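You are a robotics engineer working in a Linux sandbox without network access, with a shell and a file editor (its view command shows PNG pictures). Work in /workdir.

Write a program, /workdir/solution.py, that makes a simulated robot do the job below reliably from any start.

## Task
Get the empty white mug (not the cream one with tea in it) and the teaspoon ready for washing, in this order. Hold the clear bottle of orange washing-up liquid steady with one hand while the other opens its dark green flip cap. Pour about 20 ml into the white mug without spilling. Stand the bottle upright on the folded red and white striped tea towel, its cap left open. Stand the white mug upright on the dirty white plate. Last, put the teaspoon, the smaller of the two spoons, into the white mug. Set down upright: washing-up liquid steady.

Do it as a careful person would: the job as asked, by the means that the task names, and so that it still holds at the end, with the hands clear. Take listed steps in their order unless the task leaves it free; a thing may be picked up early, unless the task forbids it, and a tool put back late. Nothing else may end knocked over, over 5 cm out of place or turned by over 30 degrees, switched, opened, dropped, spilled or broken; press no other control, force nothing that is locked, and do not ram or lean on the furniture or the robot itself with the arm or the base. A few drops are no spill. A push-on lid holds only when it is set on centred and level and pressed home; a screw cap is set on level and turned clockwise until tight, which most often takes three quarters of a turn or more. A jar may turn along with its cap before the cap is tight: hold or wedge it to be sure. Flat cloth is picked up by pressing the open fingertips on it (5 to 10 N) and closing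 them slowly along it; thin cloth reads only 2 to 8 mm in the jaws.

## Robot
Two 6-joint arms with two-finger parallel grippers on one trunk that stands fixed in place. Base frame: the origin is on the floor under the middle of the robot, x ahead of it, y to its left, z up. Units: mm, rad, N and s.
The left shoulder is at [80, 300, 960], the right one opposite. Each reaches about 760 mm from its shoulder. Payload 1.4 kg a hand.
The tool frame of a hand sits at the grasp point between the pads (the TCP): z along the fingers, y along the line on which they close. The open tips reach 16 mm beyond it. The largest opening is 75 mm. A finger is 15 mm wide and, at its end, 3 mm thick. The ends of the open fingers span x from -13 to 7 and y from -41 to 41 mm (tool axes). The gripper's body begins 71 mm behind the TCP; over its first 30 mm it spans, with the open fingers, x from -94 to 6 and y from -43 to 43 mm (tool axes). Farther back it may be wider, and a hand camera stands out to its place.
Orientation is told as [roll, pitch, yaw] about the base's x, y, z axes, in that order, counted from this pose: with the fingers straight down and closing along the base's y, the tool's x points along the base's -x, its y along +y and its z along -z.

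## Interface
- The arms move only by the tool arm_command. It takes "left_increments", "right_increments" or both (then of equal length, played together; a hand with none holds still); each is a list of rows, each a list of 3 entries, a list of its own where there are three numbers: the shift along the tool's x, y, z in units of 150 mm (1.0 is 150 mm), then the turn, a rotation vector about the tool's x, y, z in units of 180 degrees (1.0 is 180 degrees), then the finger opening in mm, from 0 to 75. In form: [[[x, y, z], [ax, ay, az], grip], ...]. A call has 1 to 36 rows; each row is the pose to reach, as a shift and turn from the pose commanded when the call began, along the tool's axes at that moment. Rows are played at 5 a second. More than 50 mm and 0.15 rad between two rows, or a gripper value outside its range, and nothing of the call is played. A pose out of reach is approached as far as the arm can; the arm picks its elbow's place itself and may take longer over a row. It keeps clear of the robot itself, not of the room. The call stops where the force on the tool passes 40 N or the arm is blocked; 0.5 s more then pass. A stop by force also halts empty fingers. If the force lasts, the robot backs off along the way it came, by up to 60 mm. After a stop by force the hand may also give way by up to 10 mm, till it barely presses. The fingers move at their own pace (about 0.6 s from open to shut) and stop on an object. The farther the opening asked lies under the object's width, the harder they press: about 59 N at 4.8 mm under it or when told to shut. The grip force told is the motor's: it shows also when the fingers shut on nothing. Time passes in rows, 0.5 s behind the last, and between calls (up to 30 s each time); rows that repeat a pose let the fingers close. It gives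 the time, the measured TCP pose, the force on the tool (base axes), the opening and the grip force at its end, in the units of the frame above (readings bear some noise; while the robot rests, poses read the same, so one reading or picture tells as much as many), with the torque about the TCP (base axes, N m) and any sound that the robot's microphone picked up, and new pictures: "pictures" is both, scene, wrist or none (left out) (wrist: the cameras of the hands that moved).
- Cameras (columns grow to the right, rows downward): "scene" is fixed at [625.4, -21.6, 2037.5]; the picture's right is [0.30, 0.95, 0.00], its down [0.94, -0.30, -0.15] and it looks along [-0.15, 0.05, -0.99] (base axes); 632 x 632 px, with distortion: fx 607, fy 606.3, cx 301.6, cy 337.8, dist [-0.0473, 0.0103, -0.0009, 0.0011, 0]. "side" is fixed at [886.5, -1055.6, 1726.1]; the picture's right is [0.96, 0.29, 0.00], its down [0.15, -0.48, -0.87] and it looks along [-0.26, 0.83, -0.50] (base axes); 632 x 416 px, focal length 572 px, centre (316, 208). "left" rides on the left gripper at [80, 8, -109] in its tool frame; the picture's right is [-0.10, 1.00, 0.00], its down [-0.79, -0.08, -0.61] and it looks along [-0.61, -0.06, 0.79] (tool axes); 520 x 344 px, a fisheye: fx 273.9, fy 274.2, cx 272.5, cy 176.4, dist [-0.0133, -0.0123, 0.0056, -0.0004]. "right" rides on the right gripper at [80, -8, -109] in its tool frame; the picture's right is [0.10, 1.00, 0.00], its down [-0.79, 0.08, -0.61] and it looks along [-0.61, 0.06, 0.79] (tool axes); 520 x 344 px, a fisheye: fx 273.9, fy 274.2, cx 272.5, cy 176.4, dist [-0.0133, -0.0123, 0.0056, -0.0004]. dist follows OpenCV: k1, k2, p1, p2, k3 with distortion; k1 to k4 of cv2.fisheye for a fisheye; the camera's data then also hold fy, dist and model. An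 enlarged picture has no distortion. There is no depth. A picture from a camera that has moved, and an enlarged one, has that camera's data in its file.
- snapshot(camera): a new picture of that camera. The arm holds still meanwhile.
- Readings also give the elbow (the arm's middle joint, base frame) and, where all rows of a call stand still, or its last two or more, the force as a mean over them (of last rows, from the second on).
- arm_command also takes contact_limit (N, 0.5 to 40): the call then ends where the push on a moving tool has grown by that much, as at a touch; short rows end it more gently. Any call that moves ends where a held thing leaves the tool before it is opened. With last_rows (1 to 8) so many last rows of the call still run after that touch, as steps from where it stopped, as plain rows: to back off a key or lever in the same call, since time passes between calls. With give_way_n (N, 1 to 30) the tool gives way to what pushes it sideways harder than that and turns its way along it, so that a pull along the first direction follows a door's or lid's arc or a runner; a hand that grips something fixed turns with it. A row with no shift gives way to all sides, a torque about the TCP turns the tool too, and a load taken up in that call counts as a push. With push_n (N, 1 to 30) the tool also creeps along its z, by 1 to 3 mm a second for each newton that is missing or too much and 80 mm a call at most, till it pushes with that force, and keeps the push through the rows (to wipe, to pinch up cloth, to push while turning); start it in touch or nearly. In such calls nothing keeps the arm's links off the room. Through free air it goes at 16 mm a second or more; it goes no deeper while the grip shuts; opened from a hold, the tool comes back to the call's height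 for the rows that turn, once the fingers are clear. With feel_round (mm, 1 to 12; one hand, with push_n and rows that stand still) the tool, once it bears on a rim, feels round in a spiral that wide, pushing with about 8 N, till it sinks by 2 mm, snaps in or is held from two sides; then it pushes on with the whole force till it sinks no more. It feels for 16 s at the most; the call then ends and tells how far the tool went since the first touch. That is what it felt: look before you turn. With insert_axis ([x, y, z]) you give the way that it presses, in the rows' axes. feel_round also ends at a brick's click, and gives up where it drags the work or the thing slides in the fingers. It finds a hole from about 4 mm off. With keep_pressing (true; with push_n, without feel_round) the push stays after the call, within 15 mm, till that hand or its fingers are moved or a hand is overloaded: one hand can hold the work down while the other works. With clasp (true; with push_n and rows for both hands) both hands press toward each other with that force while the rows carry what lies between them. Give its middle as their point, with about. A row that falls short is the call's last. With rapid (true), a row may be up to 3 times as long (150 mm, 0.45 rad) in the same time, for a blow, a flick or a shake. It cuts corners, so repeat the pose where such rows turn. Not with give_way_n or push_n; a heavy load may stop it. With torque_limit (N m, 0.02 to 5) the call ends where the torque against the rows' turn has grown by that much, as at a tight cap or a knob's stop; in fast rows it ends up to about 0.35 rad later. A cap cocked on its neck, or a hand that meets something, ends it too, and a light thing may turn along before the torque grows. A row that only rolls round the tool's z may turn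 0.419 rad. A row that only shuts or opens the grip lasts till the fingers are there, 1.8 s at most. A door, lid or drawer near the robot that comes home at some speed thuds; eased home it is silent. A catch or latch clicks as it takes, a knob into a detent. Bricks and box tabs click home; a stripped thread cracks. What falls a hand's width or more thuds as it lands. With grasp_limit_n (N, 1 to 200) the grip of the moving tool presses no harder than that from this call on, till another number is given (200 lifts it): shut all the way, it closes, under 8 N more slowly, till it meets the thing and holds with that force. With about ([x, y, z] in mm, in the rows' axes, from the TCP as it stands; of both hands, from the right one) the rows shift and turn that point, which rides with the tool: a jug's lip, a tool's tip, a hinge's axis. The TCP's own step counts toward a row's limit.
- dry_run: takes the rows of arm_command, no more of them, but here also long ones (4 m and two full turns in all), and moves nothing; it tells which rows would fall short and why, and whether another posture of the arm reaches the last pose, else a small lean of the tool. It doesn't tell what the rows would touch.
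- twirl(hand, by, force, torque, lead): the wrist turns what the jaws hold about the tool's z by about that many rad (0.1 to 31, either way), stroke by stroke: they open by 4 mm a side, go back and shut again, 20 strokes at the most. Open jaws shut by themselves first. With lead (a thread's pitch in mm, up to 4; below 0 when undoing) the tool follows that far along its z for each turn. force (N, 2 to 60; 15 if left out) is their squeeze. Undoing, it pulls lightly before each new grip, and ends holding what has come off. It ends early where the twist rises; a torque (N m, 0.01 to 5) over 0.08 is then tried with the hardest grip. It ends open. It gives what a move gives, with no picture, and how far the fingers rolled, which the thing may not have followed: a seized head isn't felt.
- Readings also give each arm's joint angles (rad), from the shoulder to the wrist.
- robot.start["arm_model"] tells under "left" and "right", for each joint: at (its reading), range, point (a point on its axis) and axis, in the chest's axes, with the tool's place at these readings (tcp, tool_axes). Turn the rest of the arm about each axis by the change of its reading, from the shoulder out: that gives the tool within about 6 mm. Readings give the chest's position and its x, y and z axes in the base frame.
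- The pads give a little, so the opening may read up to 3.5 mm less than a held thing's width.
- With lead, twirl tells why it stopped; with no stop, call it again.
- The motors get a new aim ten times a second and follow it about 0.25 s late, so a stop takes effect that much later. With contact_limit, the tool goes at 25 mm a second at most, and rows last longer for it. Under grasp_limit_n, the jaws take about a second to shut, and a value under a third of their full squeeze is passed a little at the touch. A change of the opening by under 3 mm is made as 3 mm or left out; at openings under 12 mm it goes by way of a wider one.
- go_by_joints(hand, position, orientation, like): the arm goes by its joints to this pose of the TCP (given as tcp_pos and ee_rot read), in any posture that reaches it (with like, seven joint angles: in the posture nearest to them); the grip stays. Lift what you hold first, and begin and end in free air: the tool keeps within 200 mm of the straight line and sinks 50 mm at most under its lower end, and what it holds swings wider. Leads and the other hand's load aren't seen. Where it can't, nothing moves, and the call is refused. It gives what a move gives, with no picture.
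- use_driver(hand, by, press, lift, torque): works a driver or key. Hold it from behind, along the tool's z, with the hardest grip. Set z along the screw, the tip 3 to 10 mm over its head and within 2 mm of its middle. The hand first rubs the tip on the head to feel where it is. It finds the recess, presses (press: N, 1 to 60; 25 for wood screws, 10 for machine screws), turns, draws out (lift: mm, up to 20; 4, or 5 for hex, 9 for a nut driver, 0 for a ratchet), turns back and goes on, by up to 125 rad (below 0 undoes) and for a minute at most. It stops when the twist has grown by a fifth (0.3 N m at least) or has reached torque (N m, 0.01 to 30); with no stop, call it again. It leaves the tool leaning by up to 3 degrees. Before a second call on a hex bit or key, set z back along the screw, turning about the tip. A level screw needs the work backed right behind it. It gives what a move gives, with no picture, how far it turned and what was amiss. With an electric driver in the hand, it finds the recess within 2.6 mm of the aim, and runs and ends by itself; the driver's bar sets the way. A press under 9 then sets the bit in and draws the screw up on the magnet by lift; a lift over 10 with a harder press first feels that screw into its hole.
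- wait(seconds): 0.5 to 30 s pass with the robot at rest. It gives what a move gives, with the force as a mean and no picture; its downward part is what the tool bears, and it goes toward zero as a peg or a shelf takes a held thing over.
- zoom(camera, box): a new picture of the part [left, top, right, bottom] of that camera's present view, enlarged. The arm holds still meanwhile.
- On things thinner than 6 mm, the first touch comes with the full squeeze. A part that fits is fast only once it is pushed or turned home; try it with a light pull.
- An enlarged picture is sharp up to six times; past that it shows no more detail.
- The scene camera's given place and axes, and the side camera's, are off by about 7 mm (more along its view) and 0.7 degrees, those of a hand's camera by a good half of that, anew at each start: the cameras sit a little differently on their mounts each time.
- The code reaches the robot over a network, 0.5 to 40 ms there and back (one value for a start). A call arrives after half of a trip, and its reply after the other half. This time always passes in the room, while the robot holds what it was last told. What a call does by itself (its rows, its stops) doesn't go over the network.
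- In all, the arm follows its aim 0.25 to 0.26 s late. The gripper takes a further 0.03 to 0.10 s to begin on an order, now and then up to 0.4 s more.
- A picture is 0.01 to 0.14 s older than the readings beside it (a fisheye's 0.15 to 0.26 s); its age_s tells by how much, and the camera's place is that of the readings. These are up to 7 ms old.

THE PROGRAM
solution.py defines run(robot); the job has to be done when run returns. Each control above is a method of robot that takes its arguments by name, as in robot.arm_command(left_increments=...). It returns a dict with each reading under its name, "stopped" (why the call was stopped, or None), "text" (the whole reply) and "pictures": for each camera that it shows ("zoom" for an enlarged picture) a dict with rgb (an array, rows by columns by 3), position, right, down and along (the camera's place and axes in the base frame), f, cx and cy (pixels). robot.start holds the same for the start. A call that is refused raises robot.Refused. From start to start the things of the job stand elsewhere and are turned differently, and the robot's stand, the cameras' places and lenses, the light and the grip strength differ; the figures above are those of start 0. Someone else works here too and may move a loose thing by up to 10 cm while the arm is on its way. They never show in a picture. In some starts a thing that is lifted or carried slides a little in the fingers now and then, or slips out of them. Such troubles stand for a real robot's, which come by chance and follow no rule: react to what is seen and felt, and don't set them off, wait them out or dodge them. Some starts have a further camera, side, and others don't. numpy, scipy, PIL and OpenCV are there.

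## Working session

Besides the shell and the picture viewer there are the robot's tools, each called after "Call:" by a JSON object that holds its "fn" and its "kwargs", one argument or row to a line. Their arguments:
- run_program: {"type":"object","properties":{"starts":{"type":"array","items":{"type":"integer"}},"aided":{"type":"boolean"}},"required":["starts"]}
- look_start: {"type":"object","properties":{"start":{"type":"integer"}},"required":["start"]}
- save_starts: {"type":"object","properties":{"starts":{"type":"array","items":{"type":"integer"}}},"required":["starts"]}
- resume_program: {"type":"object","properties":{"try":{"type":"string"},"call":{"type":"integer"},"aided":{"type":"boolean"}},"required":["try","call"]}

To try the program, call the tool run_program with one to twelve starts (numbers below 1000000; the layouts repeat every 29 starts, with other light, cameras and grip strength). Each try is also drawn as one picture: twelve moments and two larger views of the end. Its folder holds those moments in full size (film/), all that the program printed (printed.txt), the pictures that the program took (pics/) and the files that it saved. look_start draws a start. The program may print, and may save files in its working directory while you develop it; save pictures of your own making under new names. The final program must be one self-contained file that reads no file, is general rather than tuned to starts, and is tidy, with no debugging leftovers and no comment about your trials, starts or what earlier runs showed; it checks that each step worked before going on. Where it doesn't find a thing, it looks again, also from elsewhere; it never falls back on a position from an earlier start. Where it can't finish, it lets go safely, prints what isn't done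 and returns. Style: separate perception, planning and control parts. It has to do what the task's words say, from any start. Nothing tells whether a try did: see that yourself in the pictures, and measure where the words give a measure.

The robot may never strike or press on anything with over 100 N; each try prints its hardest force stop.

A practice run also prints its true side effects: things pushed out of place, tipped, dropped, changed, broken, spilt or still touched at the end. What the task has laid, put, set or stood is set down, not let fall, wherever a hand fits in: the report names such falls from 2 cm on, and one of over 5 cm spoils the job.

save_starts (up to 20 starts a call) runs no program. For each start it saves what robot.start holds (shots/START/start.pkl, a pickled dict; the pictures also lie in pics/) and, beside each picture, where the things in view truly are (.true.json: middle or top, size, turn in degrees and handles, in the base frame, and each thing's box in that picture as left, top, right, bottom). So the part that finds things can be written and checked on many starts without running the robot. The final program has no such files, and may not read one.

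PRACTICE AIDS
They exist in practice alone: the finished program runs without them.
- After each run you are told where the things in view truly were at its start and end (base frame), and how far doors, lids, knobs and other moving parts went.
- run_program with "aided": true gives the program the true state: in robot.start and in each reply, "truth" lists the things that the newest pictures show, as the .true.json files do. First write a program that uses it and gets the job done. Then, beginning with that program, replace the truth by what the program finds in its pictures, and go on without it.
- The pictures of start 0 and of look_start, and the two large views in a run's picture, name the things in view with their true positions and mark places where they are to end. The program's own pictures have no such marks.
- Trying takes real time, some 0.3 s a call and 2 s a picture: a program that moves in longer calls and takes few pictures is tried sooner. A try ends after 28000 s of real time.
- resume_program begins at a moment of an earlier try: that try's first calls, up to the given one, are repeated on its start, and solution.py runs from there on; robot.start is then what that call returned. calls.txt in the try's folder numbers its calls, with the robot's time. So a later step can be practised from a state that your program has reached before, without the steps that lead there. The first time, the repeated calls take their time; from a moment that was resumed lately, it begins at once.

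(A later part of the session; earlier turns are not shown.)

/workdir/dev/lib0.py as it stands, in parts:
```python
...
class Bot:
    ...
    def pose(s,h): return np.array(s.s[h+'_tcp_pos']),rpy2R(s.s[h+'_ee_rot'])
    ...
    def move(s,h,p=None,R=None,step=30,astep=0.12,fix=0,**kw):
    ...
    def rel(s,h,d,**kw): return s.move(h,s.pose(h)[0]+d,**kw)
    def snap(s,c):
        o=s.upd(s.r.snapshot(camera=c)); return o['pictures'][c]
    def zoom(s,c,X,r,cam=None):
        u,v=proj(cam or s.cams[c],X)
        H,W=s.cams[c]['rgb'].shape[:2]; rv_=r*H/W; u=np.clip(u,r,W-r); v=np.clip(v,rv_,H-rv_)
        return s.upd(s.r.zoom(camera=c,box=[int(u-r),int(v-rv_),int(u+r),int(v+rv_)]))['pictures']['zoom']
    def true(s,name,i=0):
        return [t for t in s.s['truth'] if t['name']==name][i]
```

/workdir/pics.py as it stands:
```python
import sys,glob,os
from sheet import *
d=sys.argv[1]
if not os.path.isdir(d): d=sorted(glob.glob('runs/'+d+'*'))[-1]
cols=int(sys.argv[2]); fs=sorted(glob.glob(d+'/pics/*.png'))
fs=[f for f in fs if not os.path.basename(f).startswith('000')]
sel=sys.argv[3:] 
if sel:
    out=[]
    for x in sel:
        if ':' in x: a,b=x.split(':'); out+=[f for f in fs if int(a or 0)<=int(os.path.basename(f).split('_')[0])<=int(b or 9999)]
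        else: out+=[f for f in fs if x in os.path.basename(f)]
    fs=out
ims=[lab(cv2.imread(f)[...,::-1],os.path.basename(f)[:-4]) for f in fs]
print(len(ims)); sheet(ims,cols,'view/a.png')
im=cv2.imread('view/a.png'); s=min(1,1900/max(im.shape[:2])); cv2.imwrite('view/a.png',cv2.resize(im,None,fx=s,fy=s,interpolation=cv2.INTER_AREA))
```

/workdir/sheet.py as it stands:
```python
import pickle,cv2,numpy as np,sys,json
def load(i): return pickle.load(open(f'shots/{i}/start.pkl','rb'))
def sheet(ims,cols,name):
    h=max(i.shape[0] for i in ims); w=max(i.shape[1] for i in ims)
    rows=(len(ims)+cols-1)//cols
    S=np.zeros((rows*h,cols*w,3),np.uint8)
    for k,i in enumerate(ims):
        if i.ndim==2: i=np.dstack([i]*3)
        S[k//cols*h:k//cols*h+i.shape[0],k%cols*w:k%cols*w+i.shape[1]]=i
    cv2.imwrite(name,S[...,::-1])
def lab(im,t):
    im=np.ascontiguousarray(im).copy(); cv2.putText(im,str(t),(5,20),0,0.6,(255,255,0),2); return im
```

View /workdir/view/a.png

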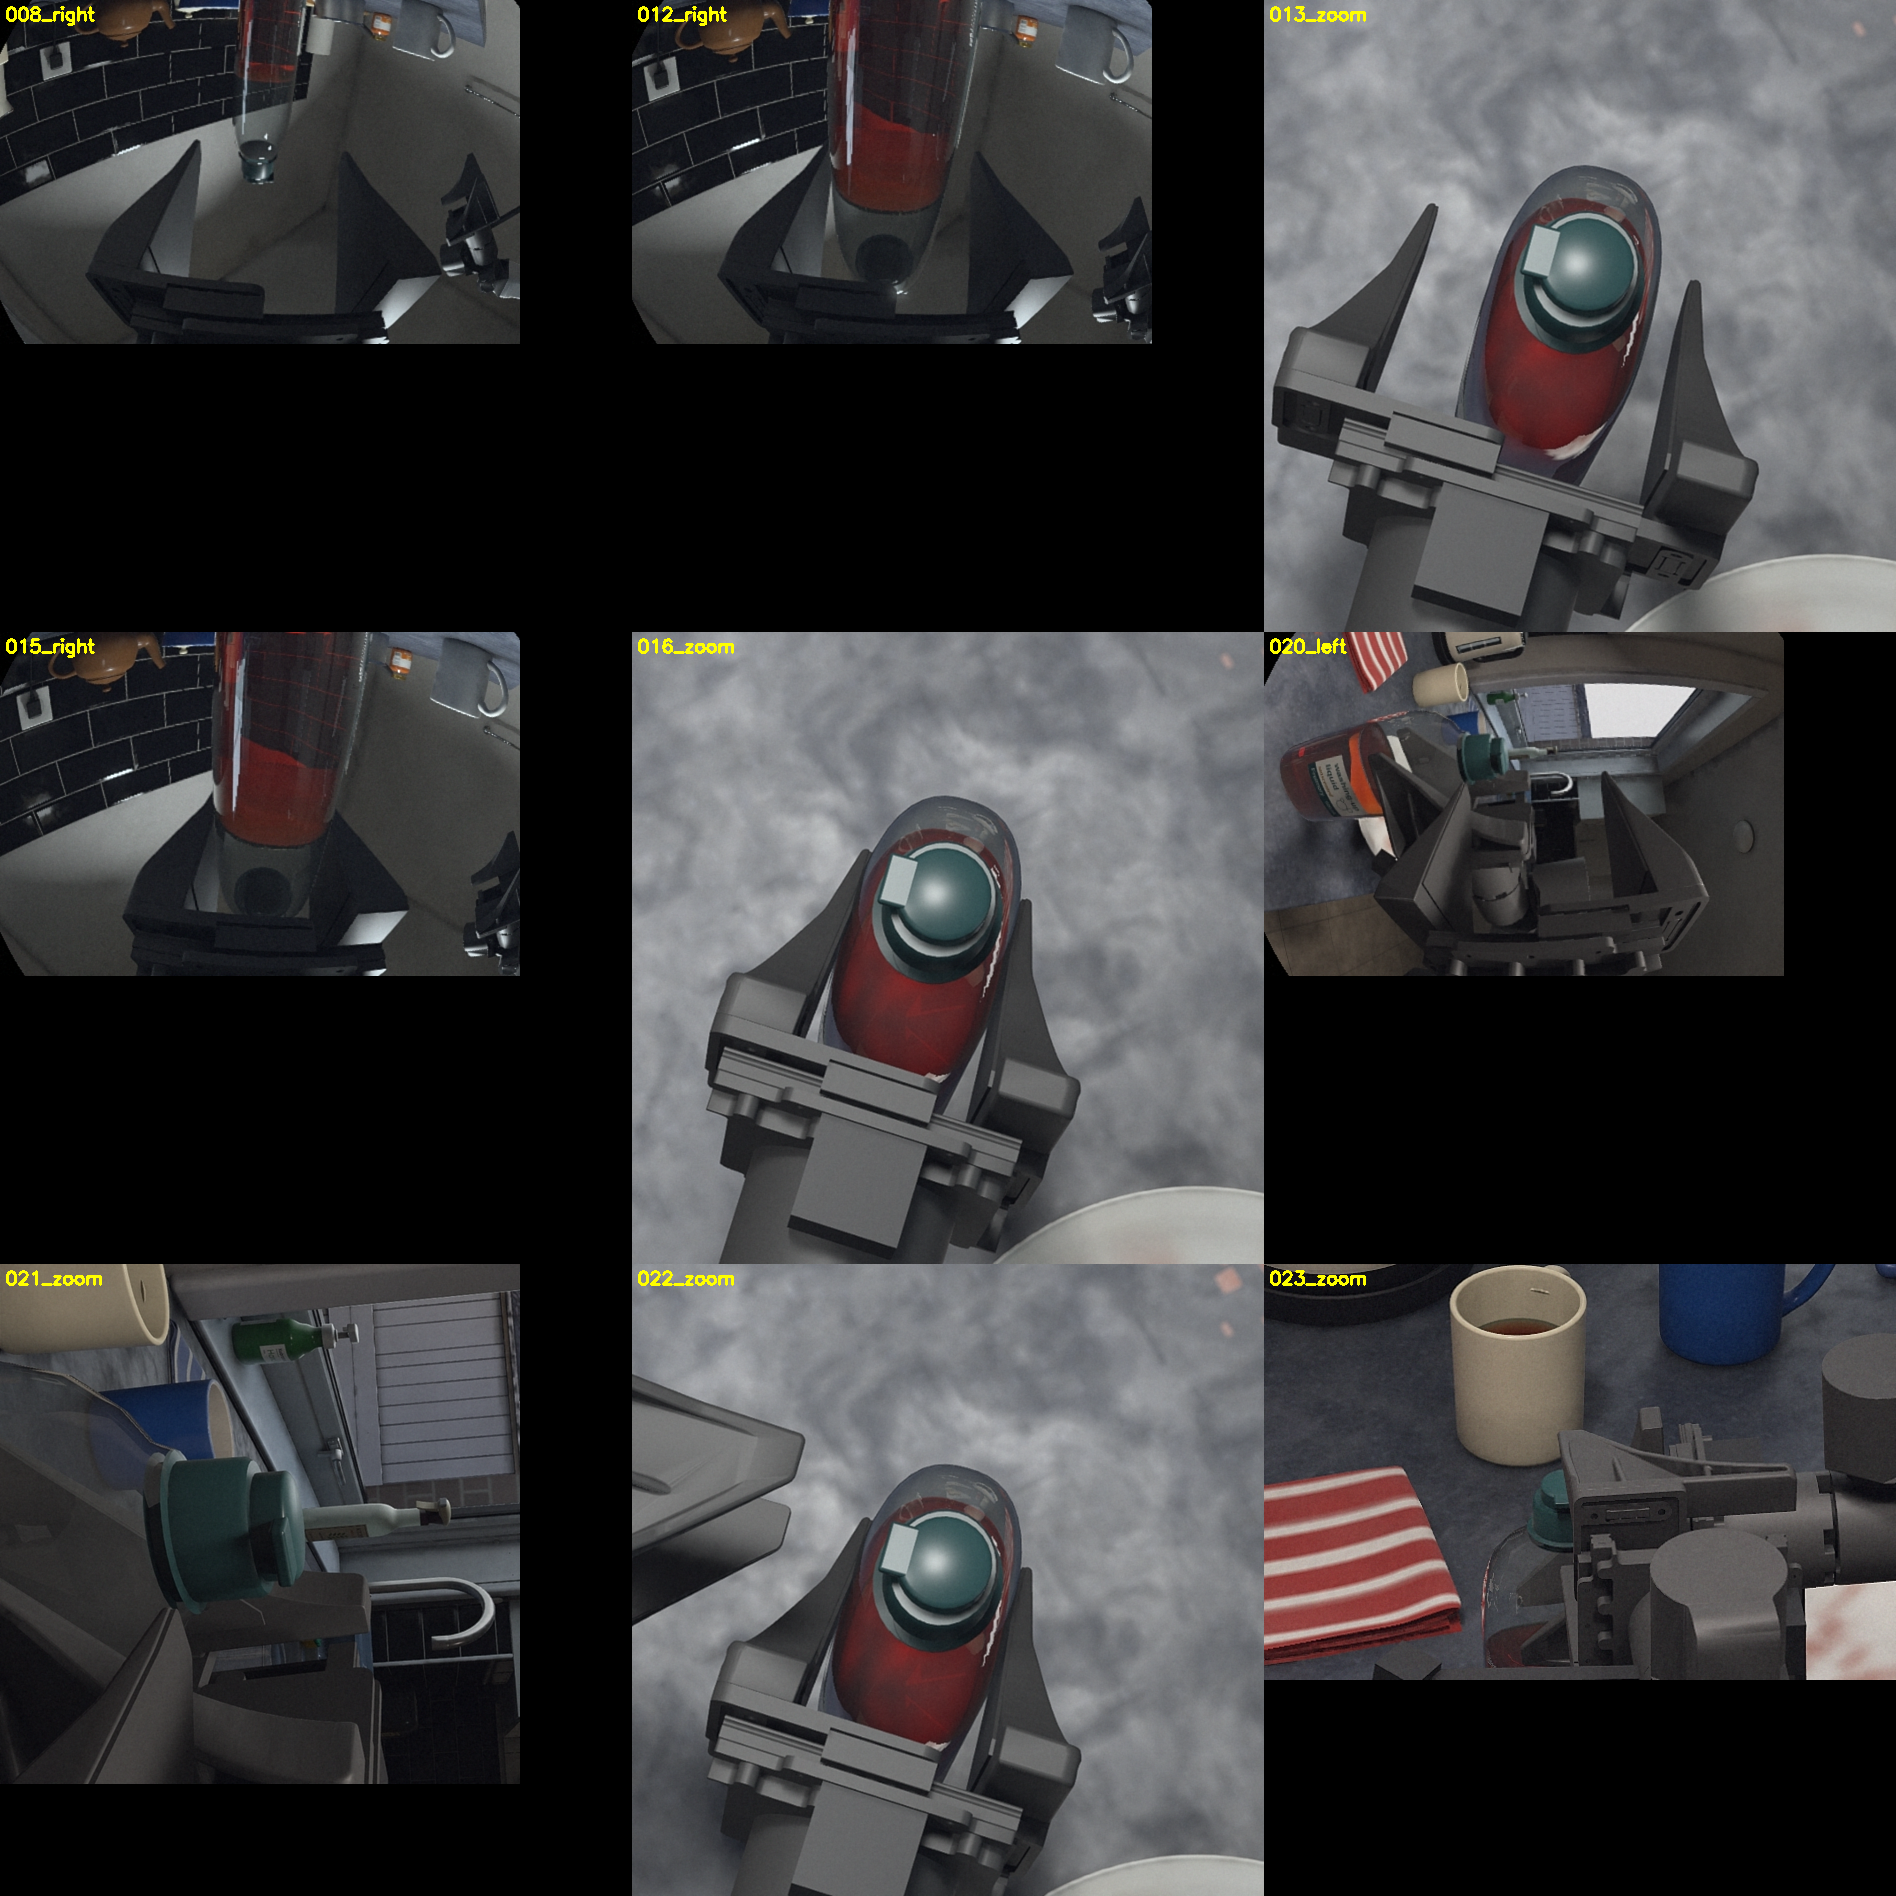

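```bash
cd /workdir; cat > dev/e3.py <<'E'
def run(robot):
    b=Bot(robot); b.grip['right']=0
    b.snap('left'); b.snap('scene'); 
    C=np.array([517,-41,1118.]); h='left'
    p,R=b.pose(h); f=R[:,2]; up=np.array([0,0,1.])
    def show(z=True):
        if z: b.snap(h); b.zoom(h,b.pose(h)[0]+b.pose(h)[1]@[-3,-35,20],60)
        print('   lid',b.true('flip lid')['now'],b.true('washing-up liquid bottle'),b.s['right_force'],b.s['right_tcp_pos'])
    b.move(h,p+f*20,R,fix=1); show()
    b.move(h,p+f*27,R,step=3); show()
    for d in ([1,6],[0,5],[0,4],[2,4],[5,5],[8,5],[10,0],[10,0],[10,-3],[10,-5]):
        b.rel(h,f*d[0]+up*d[1],step=3); show()
    b.rel(h,up*20); b.rel(h,-f*90); show(False); b.snap(h); b.zoom(h,C,60); b.zoom('scene',C,40); show(False)
E
cat dev/lib0.py dev/e3.py > solution.py
```

```text
(no output)
```

Call:
{"fn": "resume_program", "kwargs": {
  "try": "005_start14",
  "call": 16,
  "aided": true
}}

```text
start 14: the program ran to its end; ended at 38 s after 44 calls; force stops 0; side effects: washing up liquid is still touched; picture: runs/006_start14/film.png
truly, at the start (base frame, mm): washing-up liquid bottle middle [520.0, -44.0, 1007.0], turned -134.0 degrees; flip lid middle [519.0, -43.0, 1118.0], turned to -0.0 degrees (shut 0.0, open 150.0); mug middle [485.0, 294.0, 947.0], turned -163.0 degrees; folded tea towel middle [777.0, -106.0, 908.0], turned -33.0 degrees; side plate middle [530.0, -220.0, 910.0], turned -90.0 degrees; teaspoon middle [467.0, -366.0, 907.0], turned 173.0 degrees; cutlery drawer middle [609.0, 50.0, 754.0], slid to 0.0 (shut 0.0, open 400.0); food cupboard door middle [424.0, -451.0, 503.0], turned to 0.0 degrees (shut 0.0, open 100.0)
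truly, at the end (base frame, mm): washing-up liquid bottle middle [517.0, -40.0, 1007.0], turned -133.0 degrees; flip lid middle [516.0, -39.0, 1118.0], turned to -0.0 degrees (shut 0.0, open 150.0); mug middle [485.0, 294.0, 947.0], turned -163.0 degrees; folded tea towel middle [777.0, -106.0, 908.0], turned -33.0 degrees; side plate middle [530.0, -220.0, 910.0], turned -90.0 degrees; teaspoon middle [467.0, -366.0, 907.0], turned 173.0 degrees; cutlery drawer middle [609.0, 50.0, 754.0], slid to 0.0 (shut 0.0, open 400.0); cereal bowl middle [815.0, 115.0, 934.0], turned -90.0 degrees; mug middle [780.0, -310.0, 947.0], turned -70.0 degrees; spoon middle [755.0, 235.0, 909.0], turned -16.0 degrees
truly, parts that move: flip lid turns from 0 (shut) to 150 (open) degrees: -0 at the start, -0 to 1.2 on the way, -0 at the end; cutlery drawer slides from 0 (shut) to 400 (open) mm: 0 at the start, 0 to 0 on the way, 0 at the end; food cupboard door turns from 0 (shut) to 100 (open) degrees: 0 at the start, 0 to 0 on the way, 0 at the end
-5.8, 5.8, -3.2] op 75.0 0.1
   lid -0.0 {'name': 'washing-up liquid bottle', 'centre': [520.0, -45.0, 1007.0], 'size': [82.0, 46.0, 214.0], 'yaw': -135.0, 'tilt': 1, 'foot_top_z': [900.0, 1114.0]} [-2.0, -0.3, 0.8] [533.2, -39.6, 1029.3]
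29.9 left -> [ 509.36  -29.95 1152.99] err [-1.36  0.85 -4.39] [ 0.56  0.58 -0.01] F [-8.0, 8.2, -4.0] op 75.0 0.0
   lid -0.0 {'name': 'washing-up liquid bottle', 'centre': [523.0, -49.0, 1007.0], 'size': [82.0, 46.0, 214.0], 'yaw': -136.0, 'tilt': 2, 'foot_top_z': [900.0, 1115.0]} [-2.1, -2.9, -0.7] [536.0, -43.7, 1029.4]
31.3 left -> [ 515.21  -36.03 1148.58] err [-0.71 -0.07  1.32] [ 0.04  0.2  -0.12] F [-10.0, 7.1, -3.9] op 75.0 0.1
   lid -0.0 {'name': 'washing-up liquid bottle', 'centre': [528.0, -57.0, 1007.0], 'size': [82.0, 46.0, 214.0], 'yaw': -138.0, 'tilt': 2, 'foot_top_z': [900.0, 1115.0]} [-0.6, -3.9, 0.5] [540.8, -50.6, 1029.6]
32.7 left -> [ 521.71  -43.03 1149.88] err [-1.11  1.33  1.02] [0.24 0.25 0.05] F [-9.9, 7.9, -2.5] op 75.0 0.1
   lid -0.0 {'name': 'washing-up liquid bottle', 'centre': [532.0, -63.0, 1007.0], 'size': [82.0, 46.0, 214.0], 'yaw': -140.0, 'tilt': 2, 'foot_top_z': [900.0, 1115.0]} [0.2, -5.5, 0.1] [544.8, -57.3, 1029.8]
34.1 left -> [ 527.81  -48.63 1147.88] err [0.89 0.83 4.02] [-0.12 -0.29  0.35] F [-9.2, 9.4, -2.2] op 75.0 0.1
   lid -0.0 {'name': 'washing-up liquid bottle', 'centre': [536.0, -71.0, 1007.0], 'size': [82.0, 46.0, 214.0], 'yaw': -142.0, 'tilt': 2, 'foot_top_z': [900.0, 1115.0]} [0.2, -5.4, 0.0] [549.5, -64.8, 1029.4]
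35.5 left -> [ 535.91  -54.73 1146.88] err [2.39 6.03 7.82] [-0.38 -0.74  1.84] F [-10.7, 7.8, -1.9] op 75.0 0.1
   lid -0.0 {'name': 'washing-up liquid bottle', 'centre': [538.0, -73.0, 1008.0], 'size': [82.0, 46.0, 214.0], 'yaw': -143.0, 'tilt': 3, 'foot_top_z': [900.0, 1115.0]} [0.7, -5.5, 0.6] [551.3, -67.1, 1029.5]
36.2 left -> [ 538.3  -48.7 1174.7] err [  2.5   1.2 -14. ] [1.1  1.32 0.28] F [-11.2, 10.2, -5.7] op 75.0 0.1
37.5 left -> [ 475.95   14.91 1160.86] err [ 1.85 -9.81 21.14] [-3.7  -4.53 -2.  ] F [3.2, -3.9, 2.2] op 75.0 0.1
   lid -0.0 {'name': 'washing-up liquid bottle', 'centre': [517.0, -40.0, 1007.0], 'size': [82.0, 46.0, 214.0], 'yaw': -133.0, 'tilt': 0, 'foot_top_z': [900.0, 1114.0]} [-2.8, -2.0, 0.0] [530.0, -34.5, 1028.9]
   lid -0.0 {'name': 'washing-up liquid bottle', 'centre': [517.0, -40.0, 1007.0], 'size': [82.0, 46.0, 214.0], 'yaw': -133.0, 'tilt': 0, 'foot_top_z': [900.0, 1114.0]} [-2.8, -2.0, 0.0] [530.0, -34.5, 1028.9]
```

```bash
cd /workdir; cat runs/006*/printed.txt | cut -c1-230; python3 pics.py 006 4 zoom
```

```text
21.5 left -> [ 493.41  -14.17 1143.76] err [-0.01  1.17  3.24] [-0.4  -0.33 -0.11] F [-6.2, 5.0, -1.5] op 75.0 0.0
22.3 left -> [ 493.41  -14.17 1143.76] err [ 1.69 -1.13 -0.96] [ 0.12 -0.12 -0.11] F [-3.0, 3.5, -2.9] op 75.0 0.0
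   lid -0.0 {'name': 'washing-up liquid bottle', 'centre': [518.0, -43.0, 1007.0], 'size': [82.0, 46.0, 214.0], 'yaw': -134.0, 'tilt': 0, 'foot_top_z': [900.0, 1114.0]} [-2.1, -1.6, 0.4] [530.8, -36.5, 1029.1]
23.2 left -> [ 498.45  -19.02 1143.75] err [-0.45  0.32  1.15] [ 0.04 -0.2  -0.23] F [-5.4, 5.3, -2.6] op 75.0 0.2
   lid -0.0 {'name': 'washing-up liquid bottle', 'centre': [518.0, -43.0, 1007.0], 'size': [82.0, 46.0, 214.0], 'yaw': -134.0, 'tilt': 0, 'foot_top_z': [900.0, 1114.0]} [-3.4, -1.8, 0.4] [531.0, -36.7, 1029.1]
24.4 left -> [ 498.72  -19.39 1150.9 ] err [ 0.08 -0.01 -5.5 ] [ 0.4   0.57 -0.  ] F [-4.1, 3.9, -2.3] op 75.0 0.1
   lid -0.0 {'name': 'washing-up liquid bottle', 'centre': [519.0, -43.0, 1007.0], 'size': [82.0, 46.0, 214.0], 'yaw': -134.0, 'tilt': 0, 'foot_top_z': [900.0, 1114.0]} [-2.5, -1.3, 1.3] [531.2, -36.9, 1029.1]
25.4 left -> [ 498.8  -19.4 1150.4] err [ 0.6 -0.7 -4.4] [ 0.48  0.57 -0.  ] F [-4.4, 5.7, -3.5] op 75.0 0.1
   lid -0.0 {'name': 'washing-up liquid bottle', 'centre': [519.0, -43.0, 1007.0], 'size': [82.0, 46.0, 214.0], 'yaw': -134.0, 'tilt': 0, 'foot_top_z': [900.0, 1114.0]} [-1.6, -1.5, -0.1] [531.9, -37.0, 1029.1]
26.4 left -> [ 499.4  -20.1 1150. ] err [ 0.4 -0.4 -3.6] [0.28 0.29 0.06] F [-2.3, 3.5, -2.7] op 75.0 0.0
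   lid -0.0 {'name': 'washing-up liquid bottle', 'centre': [519.0, -43.0, 1007.0], 'size': [82.0, 46.0, 214.0], 'yaw': -134.0, 'tilt': 0, 'foot_top_z': [900.0, 1114.0]} [-2.1, -1.6, 0.2] [532.0, -37.1, 1029.1]
27.4 left -> [ 501.24  -21.89 1150.4 ] err [-0.44  0.69 -3.8 ] [ 0.52  0.7  -0.06] F [-4.9, 4.3, -3.8] op 75.0 0.0
   lid -0.0 {'name': 'washing-up liquid bottle', 'centre': [519.0, -44.0, 1007.0], 'size': [82.0, 46.0, 214.0], 'yaw': -135.0, 'tilt': 0, 'foot_top_z': [900.0, 1114.0]} [-2.1, -0.9, -0.8] [532.1, -37.3, 1029.1]
28.5 left -> [ 504.4   -24.67 1151.59] err [-0.8   0.27 -3.59] [0.75 0.94 0.11] F [-5.8, 5.8, -3.2] op 75.0 0.1
   lid -0.0 {'name': 'washing-up liquid bottle', 'centre': [520.0, -45.0, 1007.0], 'size': [82.0, 46.0, 214.0], 'yaw': -135.0, 'tilt': 1, 'foot_top_z': [900.0, 1114.0]} [-2.0, -0.3, 0.8] [533.2, -39.6, 1029.3]
29.9 left -> [ 509.36  -29.95 1152.99] err [-1.36  0.85 -4.39] [ 0.56  0.58 -0.01] F [-8.0, 8.2, -4.0] op 75.0 0.0
   lid -0.0 {'name': 'washing-up liquid bottle', 'centre': [523.0, -49.0, 1007.0], 'size': [82.0, 46.0, 214.0], 'yaw': -136.0, 'tilt': 2, 'foot_top_z': [900.0, 1115.0]} [-2.1, -2.9, -0.7] [536.0, -43.7, 1029.4]
31.3 left -> [ 515.21  -36.03 1148.58] err [-0.71 -0.07  1.32] [ 0.04  0.2  -0.12] F [-10.0, 7.1, -3.9] op 75.0 0.1
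   lid -0.0 {'name': 'washing-up liquid bottle', 'centre': [528.0, -57.0, 1007.0], 'size': [82.0, 46.0, 214.0], 'yaw': -138.0, 'tilt': 2, 'foot_top_z': [900.0, 1115.0]} [-0.6, -3.9, 0.5] [540.8, -50.6, 1029.6]
32.7 left -> [ 521.71  -43.03 1149.88] err [-1.11  1.33  1.02] [0.24 0.25 0.05] F [-9.9, 7.9, -2.5] op 75.0 0.1
   lid -0.0 {'name': 'washing-up liquid bottle', 'centre': [532.0, -63.0, 1007.0], 'size': [82.0, 46.0, 214.0], 'yaw': -140.0, 'tilt': 2, 'foot_top_z': [900.0, 1115.0]} [0.2, -5.5, 0.1] [544.8, -57.3, 1029.8]
34.1 left -> [ 527.81  -48.63 1147.88] err [0.89 0.83 4.02] [-0.12 -0.29  0.35] F [-9.2, 9.4, -2.2] op 75.0 0.1
   lid -0.0 {'name': 'washing-up liquid bottle', 'centre': [536.0, -71.0, 1007.0], 'size': [82.0, 46.0, 214.0], 'yaw': -142.0, 'tilt': 2, 'foot_top_z': [900.0, 1115.0]} [0.2, -5.4, 0.0] [549.5, -64.8, 1029.4]
35.5 left -> [ 535.91  -54.73 1146.88] err [2.39 6.03 7.82] [-0.38 -0.74  1.84] F [-10.7, 7.8, -1.9] op 75.0 0.1
   lid -0.0 {'name': 'washing-up liquid bottle', 'centre': [538.0, -73.0, 1008.0], 'size': [82.0, 46.0, 214.0], 'yaw': -143.0, 'tilt': 3, 'foot_top_z': [900.0, 1115.0]} [0.7, -5.5, 0.6] [551.3, -67.1, 1029.5]
36.2 left -> [ 538.3  -48.7 1174.7] err [  2.5   1.2 -14. ] [1.1  1.32 0.28] F [-11.2, 10.2, -5.7] op 75.0 0.1
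37.5 left -> [ 475.95   14.91 1160.86] err [ 1.85 -9.81 21.14] [-3.7  -4.53 -2.  ] F [3.2, -3.9, 2.2] op 75.0 0.1
   lid -0.0 {'name': 'washing-up liquid bottle', 'centre': [517.0, -40.0, 1007.0], 'size': [82.0, 46.0, 214.0], 'yaw': -133.0, 'tilt': 0, 'foot_top_z': [900.0, 1114.0]} [-2.8, -2.0, 0.0] [530.0, -34.5, 1028.9]
   lid -0.0 {'name': 'washing-up liquid bottle', 'centre': [517.0, -40.0, 1007.0], 'size': [82.0, 46.0, 214.0], 'yaw': -133.0, 'tilt': 0, 'foot_top_z': [900.0, 1114.0]} [-2.8, -2.0, 0.0] [530.0, -34.5, 1028.9]
14
```

View /workdir/view/a.png

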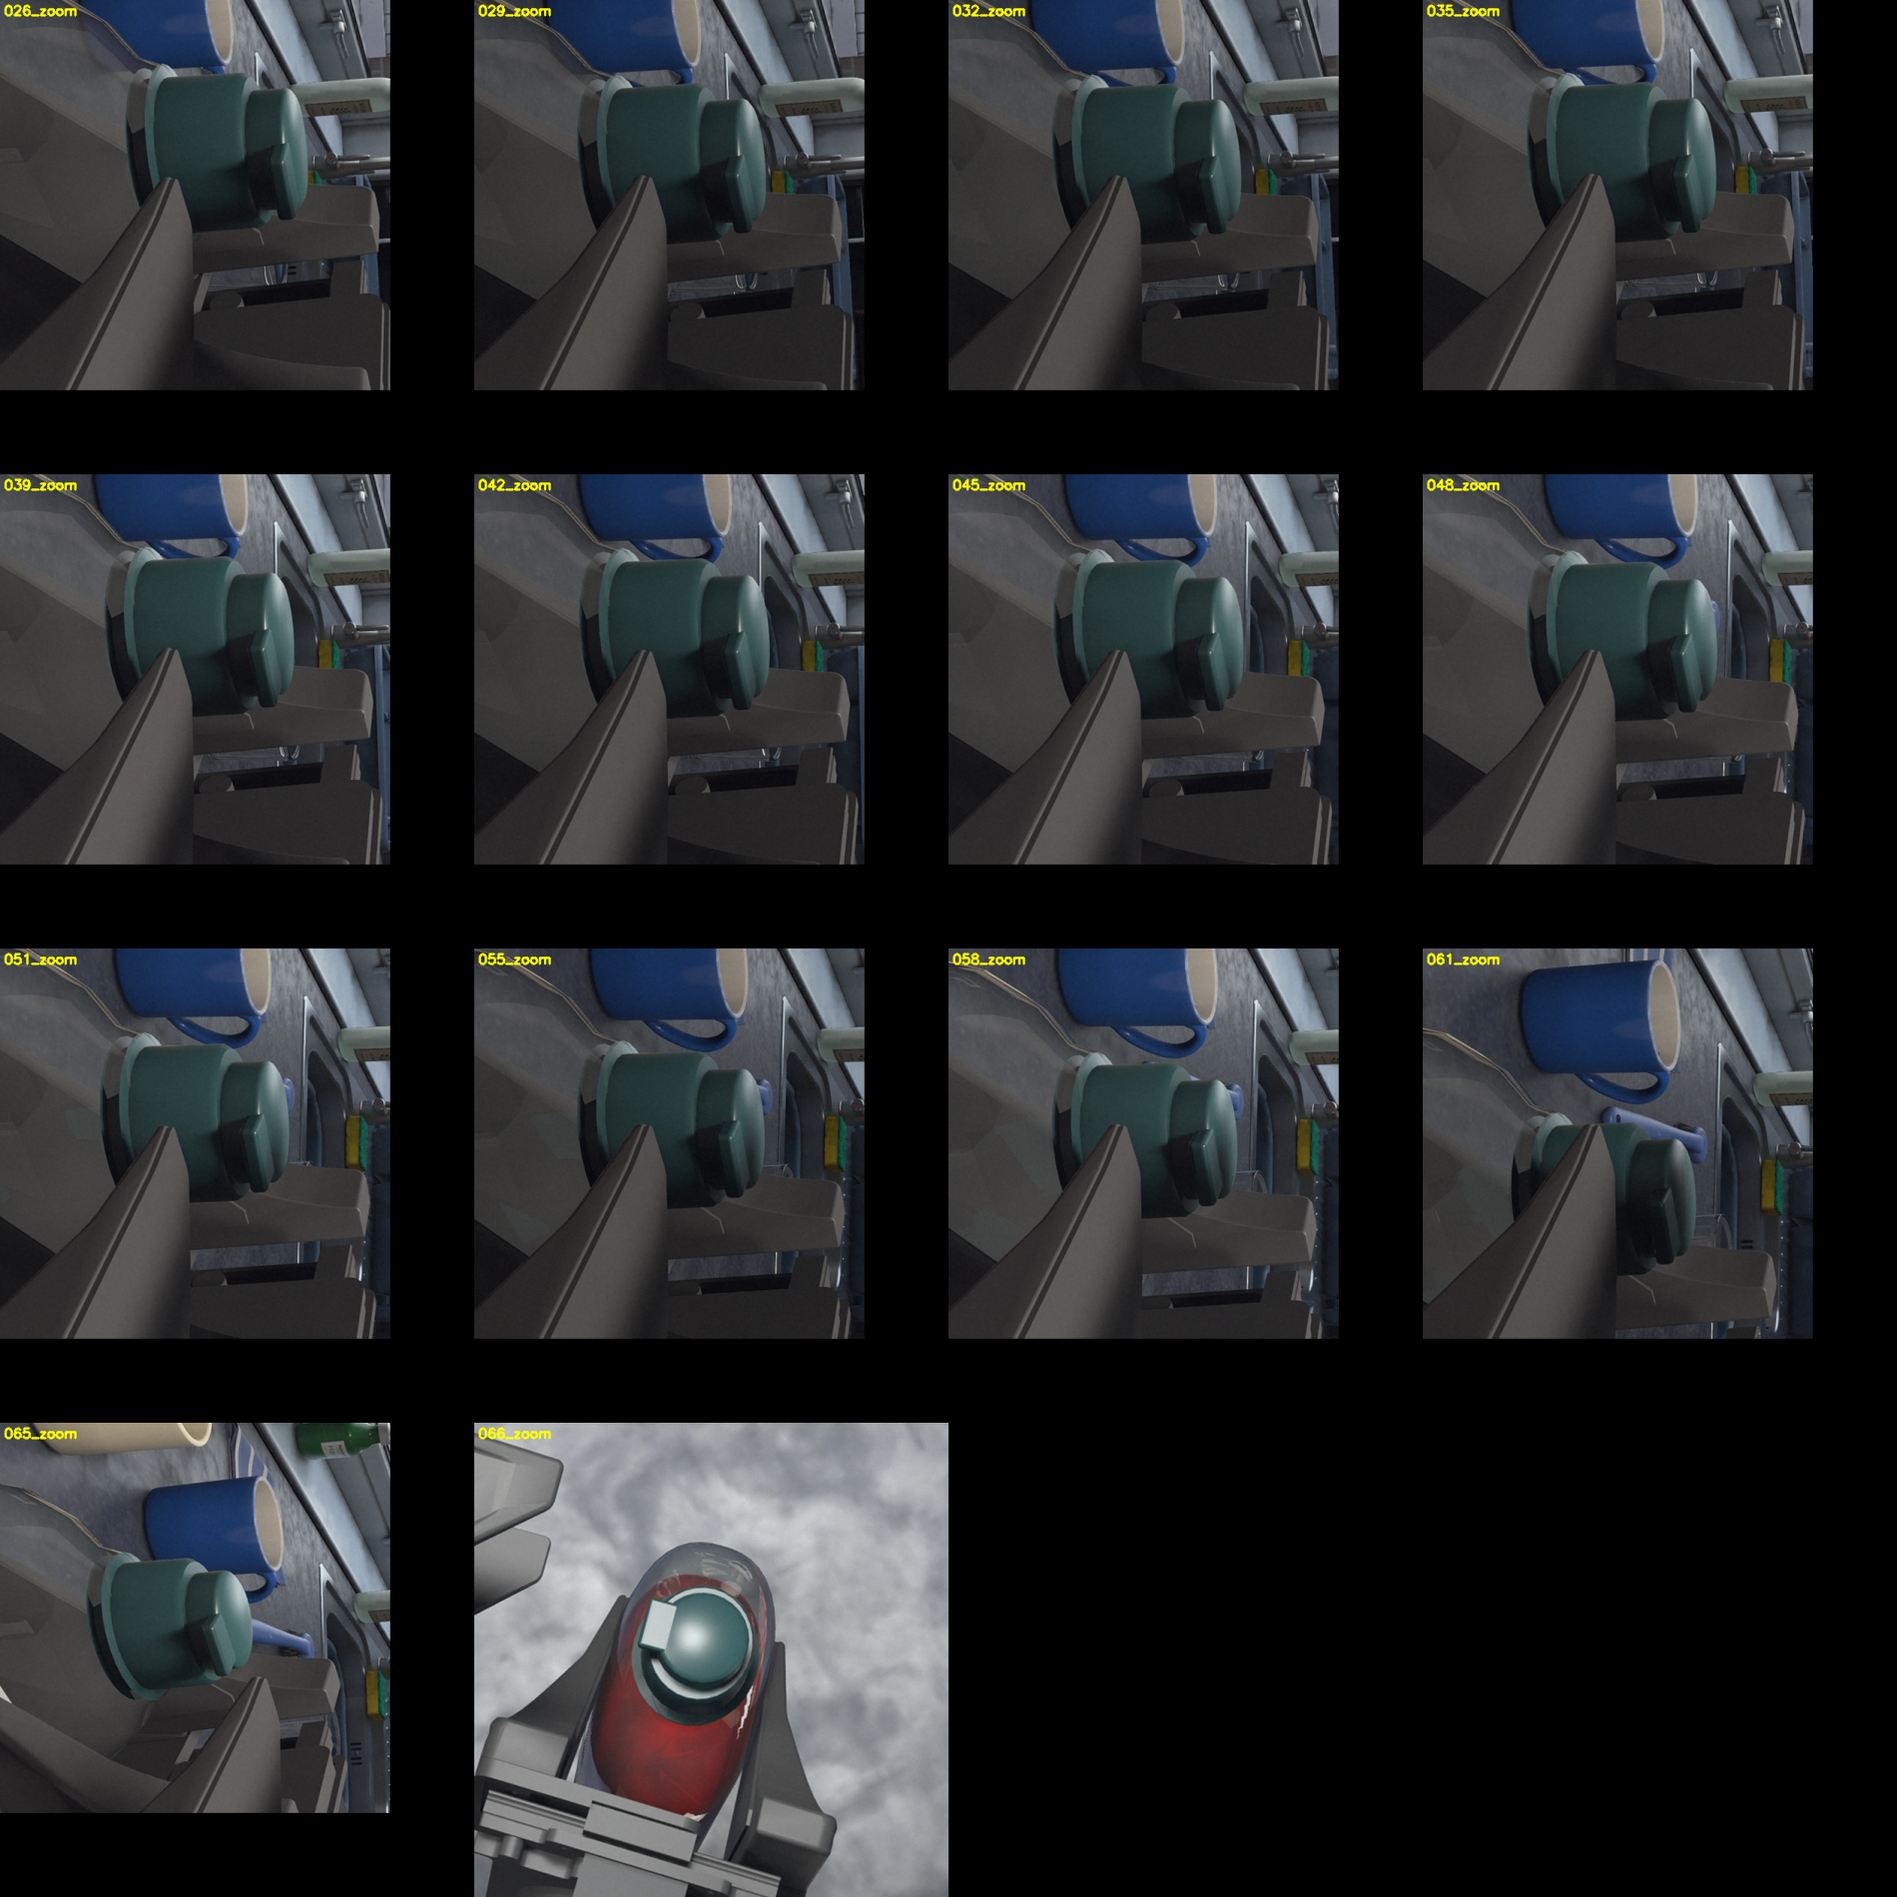

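```bash
cd /workdir; cat > dev/e3.py <<'E'
def run(robot):
    b=Bot(robot); b.grip['right']=0
    b.snap('left'); b.snap('scene'); 
    C=np.array([517,-41,1118.]); h='left'
    p,R=b.pose(h); f=R[:,2]; up=np.array([0,0,1.])
    def show(z=True):
        if z: b.snap(h); b.zoom(h,b.pose(h)[0]+b.pose(h)[1]@[-3,0,20],70)
        t=b.true('washing-up liquid bottle'); print('   lid',b.true('flip lid')['now'],t['centre'],t['tilt'],b.s['right_force'],b.s['right_tcp_pos'],b.s.get('sound'))
    b.move(h,p-up*34,R,grip=0,fix=1,hold=3)
    p=p-up*34
    b.move(h,p+f*20,R,fix=1); show()
    b.move(h,p+f*29,R,step=3); show()
    for g in (12,16,20,24,28,32,40):
        b.move(h,grip=g,hold=2); show()
    b.rel(h,-f*20); show()
    print(b.s['text'])
E
cat dev/lib0.py dev/e3.py > solution.py
```

```text
(no output)
```

Call:
{"fn": "resume_program", "kwargs": {
  "try": "005_start14",
  "call": 16,
  "aided": true
}}

```text
start 14: the program ran to its end; ended at 37 s after 35 calls; force stops 0; side effects: washing up liquid is still touched; picture: runs/007_start14/film.png
truly, at the start (base frame, mm): washing-up liquid bottle middle [520.0, -44.0, 1007.0], turned -134.0 degrees; flip lid middle [519.0, -43.0, 1118.0], turned to -0.0 degrees (shut 0.0, open 150.0); mug middle [485.0, 294.0, 947.0], turned -163.0 degrees; folded tea towel middle [777.0, -106.0, 908.0], turned -33.0 degrees; side plate middle [530.0, -220.0, 910.0], turned -90.0 degrees; teaspoon middle [467.0, -366.0, 907.0], turned 173.0 degrees; cutlery drawer middle [609.0, 50.0, 754.0], slid to 0.0 (shut 0.0, open 400.0); food cupboard door middle [424.0, -451.0, 503.0], turned to 0.0 degrees (shut 0.0, open 100.0)
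truly, at the end (base frame, mm): washing-up liquid bottle middle [519.0, -43.0, 1007.0], turned -134.0 degrees; flip lid middle [518.0, -43.0, 1118.0], turned to -0.0 degrees (shut 0.0, open 150.0); mug middle [485.0, 294.0, 947.0], turned -163.0 degrees; folded tea towel middle [777.0, -106.0, 908.0], turned -33.0 degrees; side plate middle [530.0, -220.0, 910.0], turned -90.0 degrees; teaspoon middle [467.0, -366.0, 907.0], turned 173.0 degrees; cutlery drawer middle [609.0, 50.0, 754.0], slid to 0.0 (shut 0.0, open 400.0); cereal bowl middle [815.0, 115.0, 934.0], turned -90.0 degrees; mug middle [780.0, -310.0, 947.0], turned -70.0 degrees; spoon middle [755.0, 235.0, 909.0], turned -16.0 degrees
truly, parts that move: flip lid turns from 0 (shut) to 150 (open) degrees: -0 at the start, -0 to -0 on the way, -0 at the end; cutlery drawer slides from 0 (shut) to 400 (open) mm: 0 at the start, 0 to 0 on the way, 0 at the end; food cupboard door turns from 0 (shut) to 100 (open) degrees: 0 at the start, 0 to 0 on the way, 0 at the end
22.3 left -> [ 479.    -0.3 1109.8] err [ 1.9 -2.   7.4] [-0.31 -0.82 -0.29] F [-0.8, 0.1, 2.5] op 0.0 41.3
23.7 left -> [ 479.    -0.3 1109.8] err [ 0.5 -1.1  0.9] [ 0.05 -0.36 -0.29] F [-0.5, -0.7, 2.4] op 0.0 41.7
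24.4 left -> [ 493.41  -14.17 1109.76] err [-0.51  1.27 -5.96] [0.2  0.37 0.11] F [-3.9, 4.5, -1.0] op 0.0 41.3
25.2 left -> [ 493.41  -14.17 1109.76] err [ 1.39  1.57 -1.16] [-0.08  0.08  0.11] F [-2.9, 1.4, -3.2] op 0.0 41.1
   lid -0.0 [518.0, -43.0, 1007.0] 0 [-1.9, -1.5, 0.1] [530.9, -36.5, 1029.1] None
26.6 left -> [ 499.9   -20.41 1109.75] err [-1.4   1.01  3.65] [-0.32 -0.25  0.12] F [-5.2, 4.9, -1.8] op 0.0 41.7
   lid -0.0 [519.0, -43.0, 1007.0] 0 [-1.3, -1.5, -0.1] [531.8, -37.0, 1029.1] None
28.4 left -> [ 498.5  -19.4 1113.4] err [0.2 0.9 0.8] [-0.12 -0.21  0.  ] F [-0.5, 0.2, 0.7] op 12.1 0.0
   lid -0.0 [519.0, -43.0, 1007.0] 0 [-2.2, -1.0, -0.3] [531.9, -37.0, 1029.1] None
29.6 left -> [ 498.7  -18.5 1114.2] err [-0.2 -0.2  0.2] [0. 0. 0.] F [0.0, 0.0, -0.3] op 16.1 0.0
   lid -0.0 [519.0, -43.0, 1007.0] 0 [-2.6, -1.1, -0.6] [531.9, -37.0, 1029.1] None
30.8 left -> [ 498.5  -18.7 1114.4] err [-0.1 -0.1  0.2] [-0.04 -0.04  0.  ] F [0.7, 0.1, 0.5] op 20.1 0.0
   lid -0.0 [519.0, -43.0, 1007.0] 0 [-2.1, -1.3, 0.1] [531.9, -37.0, 1029.1] None
32.2 left -> [ 498.4  -18.8 1114.6] err [ 0.2  0.2 -1.4] [ 0.28  0.29 -0.  ] F [1.2, 1.2, 0.1] op 23.9 0.1
   lid -0.0 [519.0, -43.0, 1007.0] 0 [-2.5, -1.6, 0.3] [531.9, -37.0, 1029.1] None
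33.6 left -> [ 498.6  -18.6 1113.2] err [0.  0.  1.1] [-0.2  -0.21  0.06] F [-1.4, 0.8, -0.5] op 27.9 0.1
   lid -0.0 [519.0, -43.0, 1007.0] 0 [-2.0, -1.1, -0.2] [531.9, -37.0, 1029.1] None
34.9 left -> [ 498.6  -18.6 1114.3] err [0.3 0.1 2. ] [-0.31 -0.41  0.06] F [-0.1, 1.1, 0.0] op 31.9 0.0
   lid -0.0 [519.0, -43.0, 1007.0] 0 [-2.8, -1.1, 0.4] [531.9, -37.0, 1029.1] None
36.3 left -> [ 498.9  -18.5 1116.3] err [0.2 0.4 2.4] [-0.36 -0.37  0.17] F [0.4, -0.1, 0.2] op 40.0 0.0
   lid -0.0 [519.0, -43.0, 1007.0] 0 [-2.4, -1.6, -0.7] [532.0, -37.1, 1029.1] None
37.1 left -> [ 484.69   -4.23 1118.74] err [ 3.71 -5.77 -6.64] [ 0.91  0.95 -0.29] F [5.8, -4.7, -0.3] op 40.0 0.0
   lid -0.0 [519.0, -43.0, 1007.0] 0 [-2.5, -1.8, 0.0] [531.8, -36.9, 1029.1] None
3.55 times; it has an f, cx and cy of its own
```

```bash
cd /workdir; cat runs/007*/printed.txt | cut -c1-230|head -24; python3 pics.py 007 5 zoom
```

```text
22.3 left -> [ 479.    -0.3 1109.8] err [ 1.9 -2.   7.4] [-0.31 -0.82 -0.29] F [-0.8, 0.1, 2.5] op 0.0 41.3
23.7 left -> [ 479.    -0.3 1109.8] err [ 0.5 -1.1  0.9] [ 0.05 -0.36 -0.29] F [-0.5, -0.7, 2.4] op 0.0 41.7
24.4 left -> [ 493.41  -14.17 1109.76] err [-0.51  1.27 -5.96] [0.2  0.37 0.11] F [-3.9, 4.5, -1.0] op 0.0 41.3
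25.2 left -> [ 493.41  -14.17 1109.76] err [ 1.39  1.57 -1.16] [-0.08  0.08  0.11] F [-2.9, 1.4, -3.2] op 0.0 41.1
   lid -0.0 [518.0, -43.0, 1007.0] 0 [-1.9, -1.5, 0.1] [530.9, -36.5, 1029.1] None
26.6 left -> [ 499.9   -20.41 1109.75] err [-1.4   1.01  3.65] [-0.32 -0.25  0.12] F [-5.2, 4.9, -1.8] op 0.0 41.7
   lid -0.0 [519.0, -43.0, 1007.0] 0 [-1.3, -1.5, -0.1] [531.8, -37.0, 1029.1] None
28.4 left -> [ 498.5  -19.4 1113.4] err [0.2 0.9 0.8] [-0.12 -0.21  0.  ] F [-0.5, 0.2, 0.7] op 12.1 0.0
   lid -0.0 [519.0, -43.0, 1007.0] 0 [-2.2, -1.0, -0.3] [531.9, -37.0, 1029.1] None
29.6 left -> [ 498.7  -18.5 1114.2] err [-0.2 -0.2  0.2] [0. 0. 0.] F [0.0, 0.0, -0.3] op 16.1 0.0
   lid -0.0 [519.0, -43.0, 1007.0] 0 [-2.6, -1.1, -0.6] [531.9, -37.0, 1029.1] None
30.8 left -> [ 498.5  -18.7 1114.4] err [-0.1 -0.1  0.2] [-0.04 -0.04  0.  ] F [0.7, 0.1, 0.5] op 20.1 0.0
   lid -0.0 [519.0, -43.0, 1007.0] 0 [-2.1, -1.3, 0.1] [531.9, -37.0, 1029.1] None
32.2 left -> [ 498.4  -18.8 1114.6] err [ 0.2  0.2 -1.4] [ 0.28  0.29 -0.  ] F [1.2, 1.2, 0.1] op 23.9 0.1
   lid -0.0 [519.0, -43.0, 1007.0] 0 [-2.5, -1.6, 0.3] [531.9, -37.0, 1029.1] None
33.6 left -> [ 498.6  -18.6 1113.2] err [0.  0.  1.1] [-0.2  -0.21  0.06] F [-1.4, 0.8, -0.5] op 27.9 0.1
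   lid -0.0 [519.0, -43.0, 1007.0] 0 [-2.0, -1.1, -0.2] [531.9, -37.0, 1029.1] None
34.9 left -> [ 498.6  -18.6 1114.3] err [0.3 0.1 2. ] [-0.31 -0.41  0.06] F [-0.1, 1.1, 0.0] op 31.9 0.0
   lid -0.0 [519.0, -43.0, 1007.0] 0 [-2.8, -1.1, 0.4] [531.9, -37.0, 1029.1] None
36.3 left -> [ 498.9  -18.5 1116.3] err [0.2 0.4 2.4] [-0.36 -0.37  0.17] F [0.4, -0.1, 0.2] op 40.0 0.0
   lid -0.0 [519.0, -43.0, 1007.0] 0 [-2.4, -1.6, -0.7] [532.0, -37.1, 1029.1] None
37.1 left -> [ 484.69   -4.23 1118.74] err [ 3.71 -5.77 -6.64] [ 0.91  0.95 -0.29] F [5.8, -4.7, -0.3] op 40.0 0.0
   lid -0.0 [519.0, -43.0, 1007.0] 0 [-2.5, -1.8, 0.0] [531.8, -36.9, 1029.1] None
3.55 times; it has an f, cx and cy of its own
10
```

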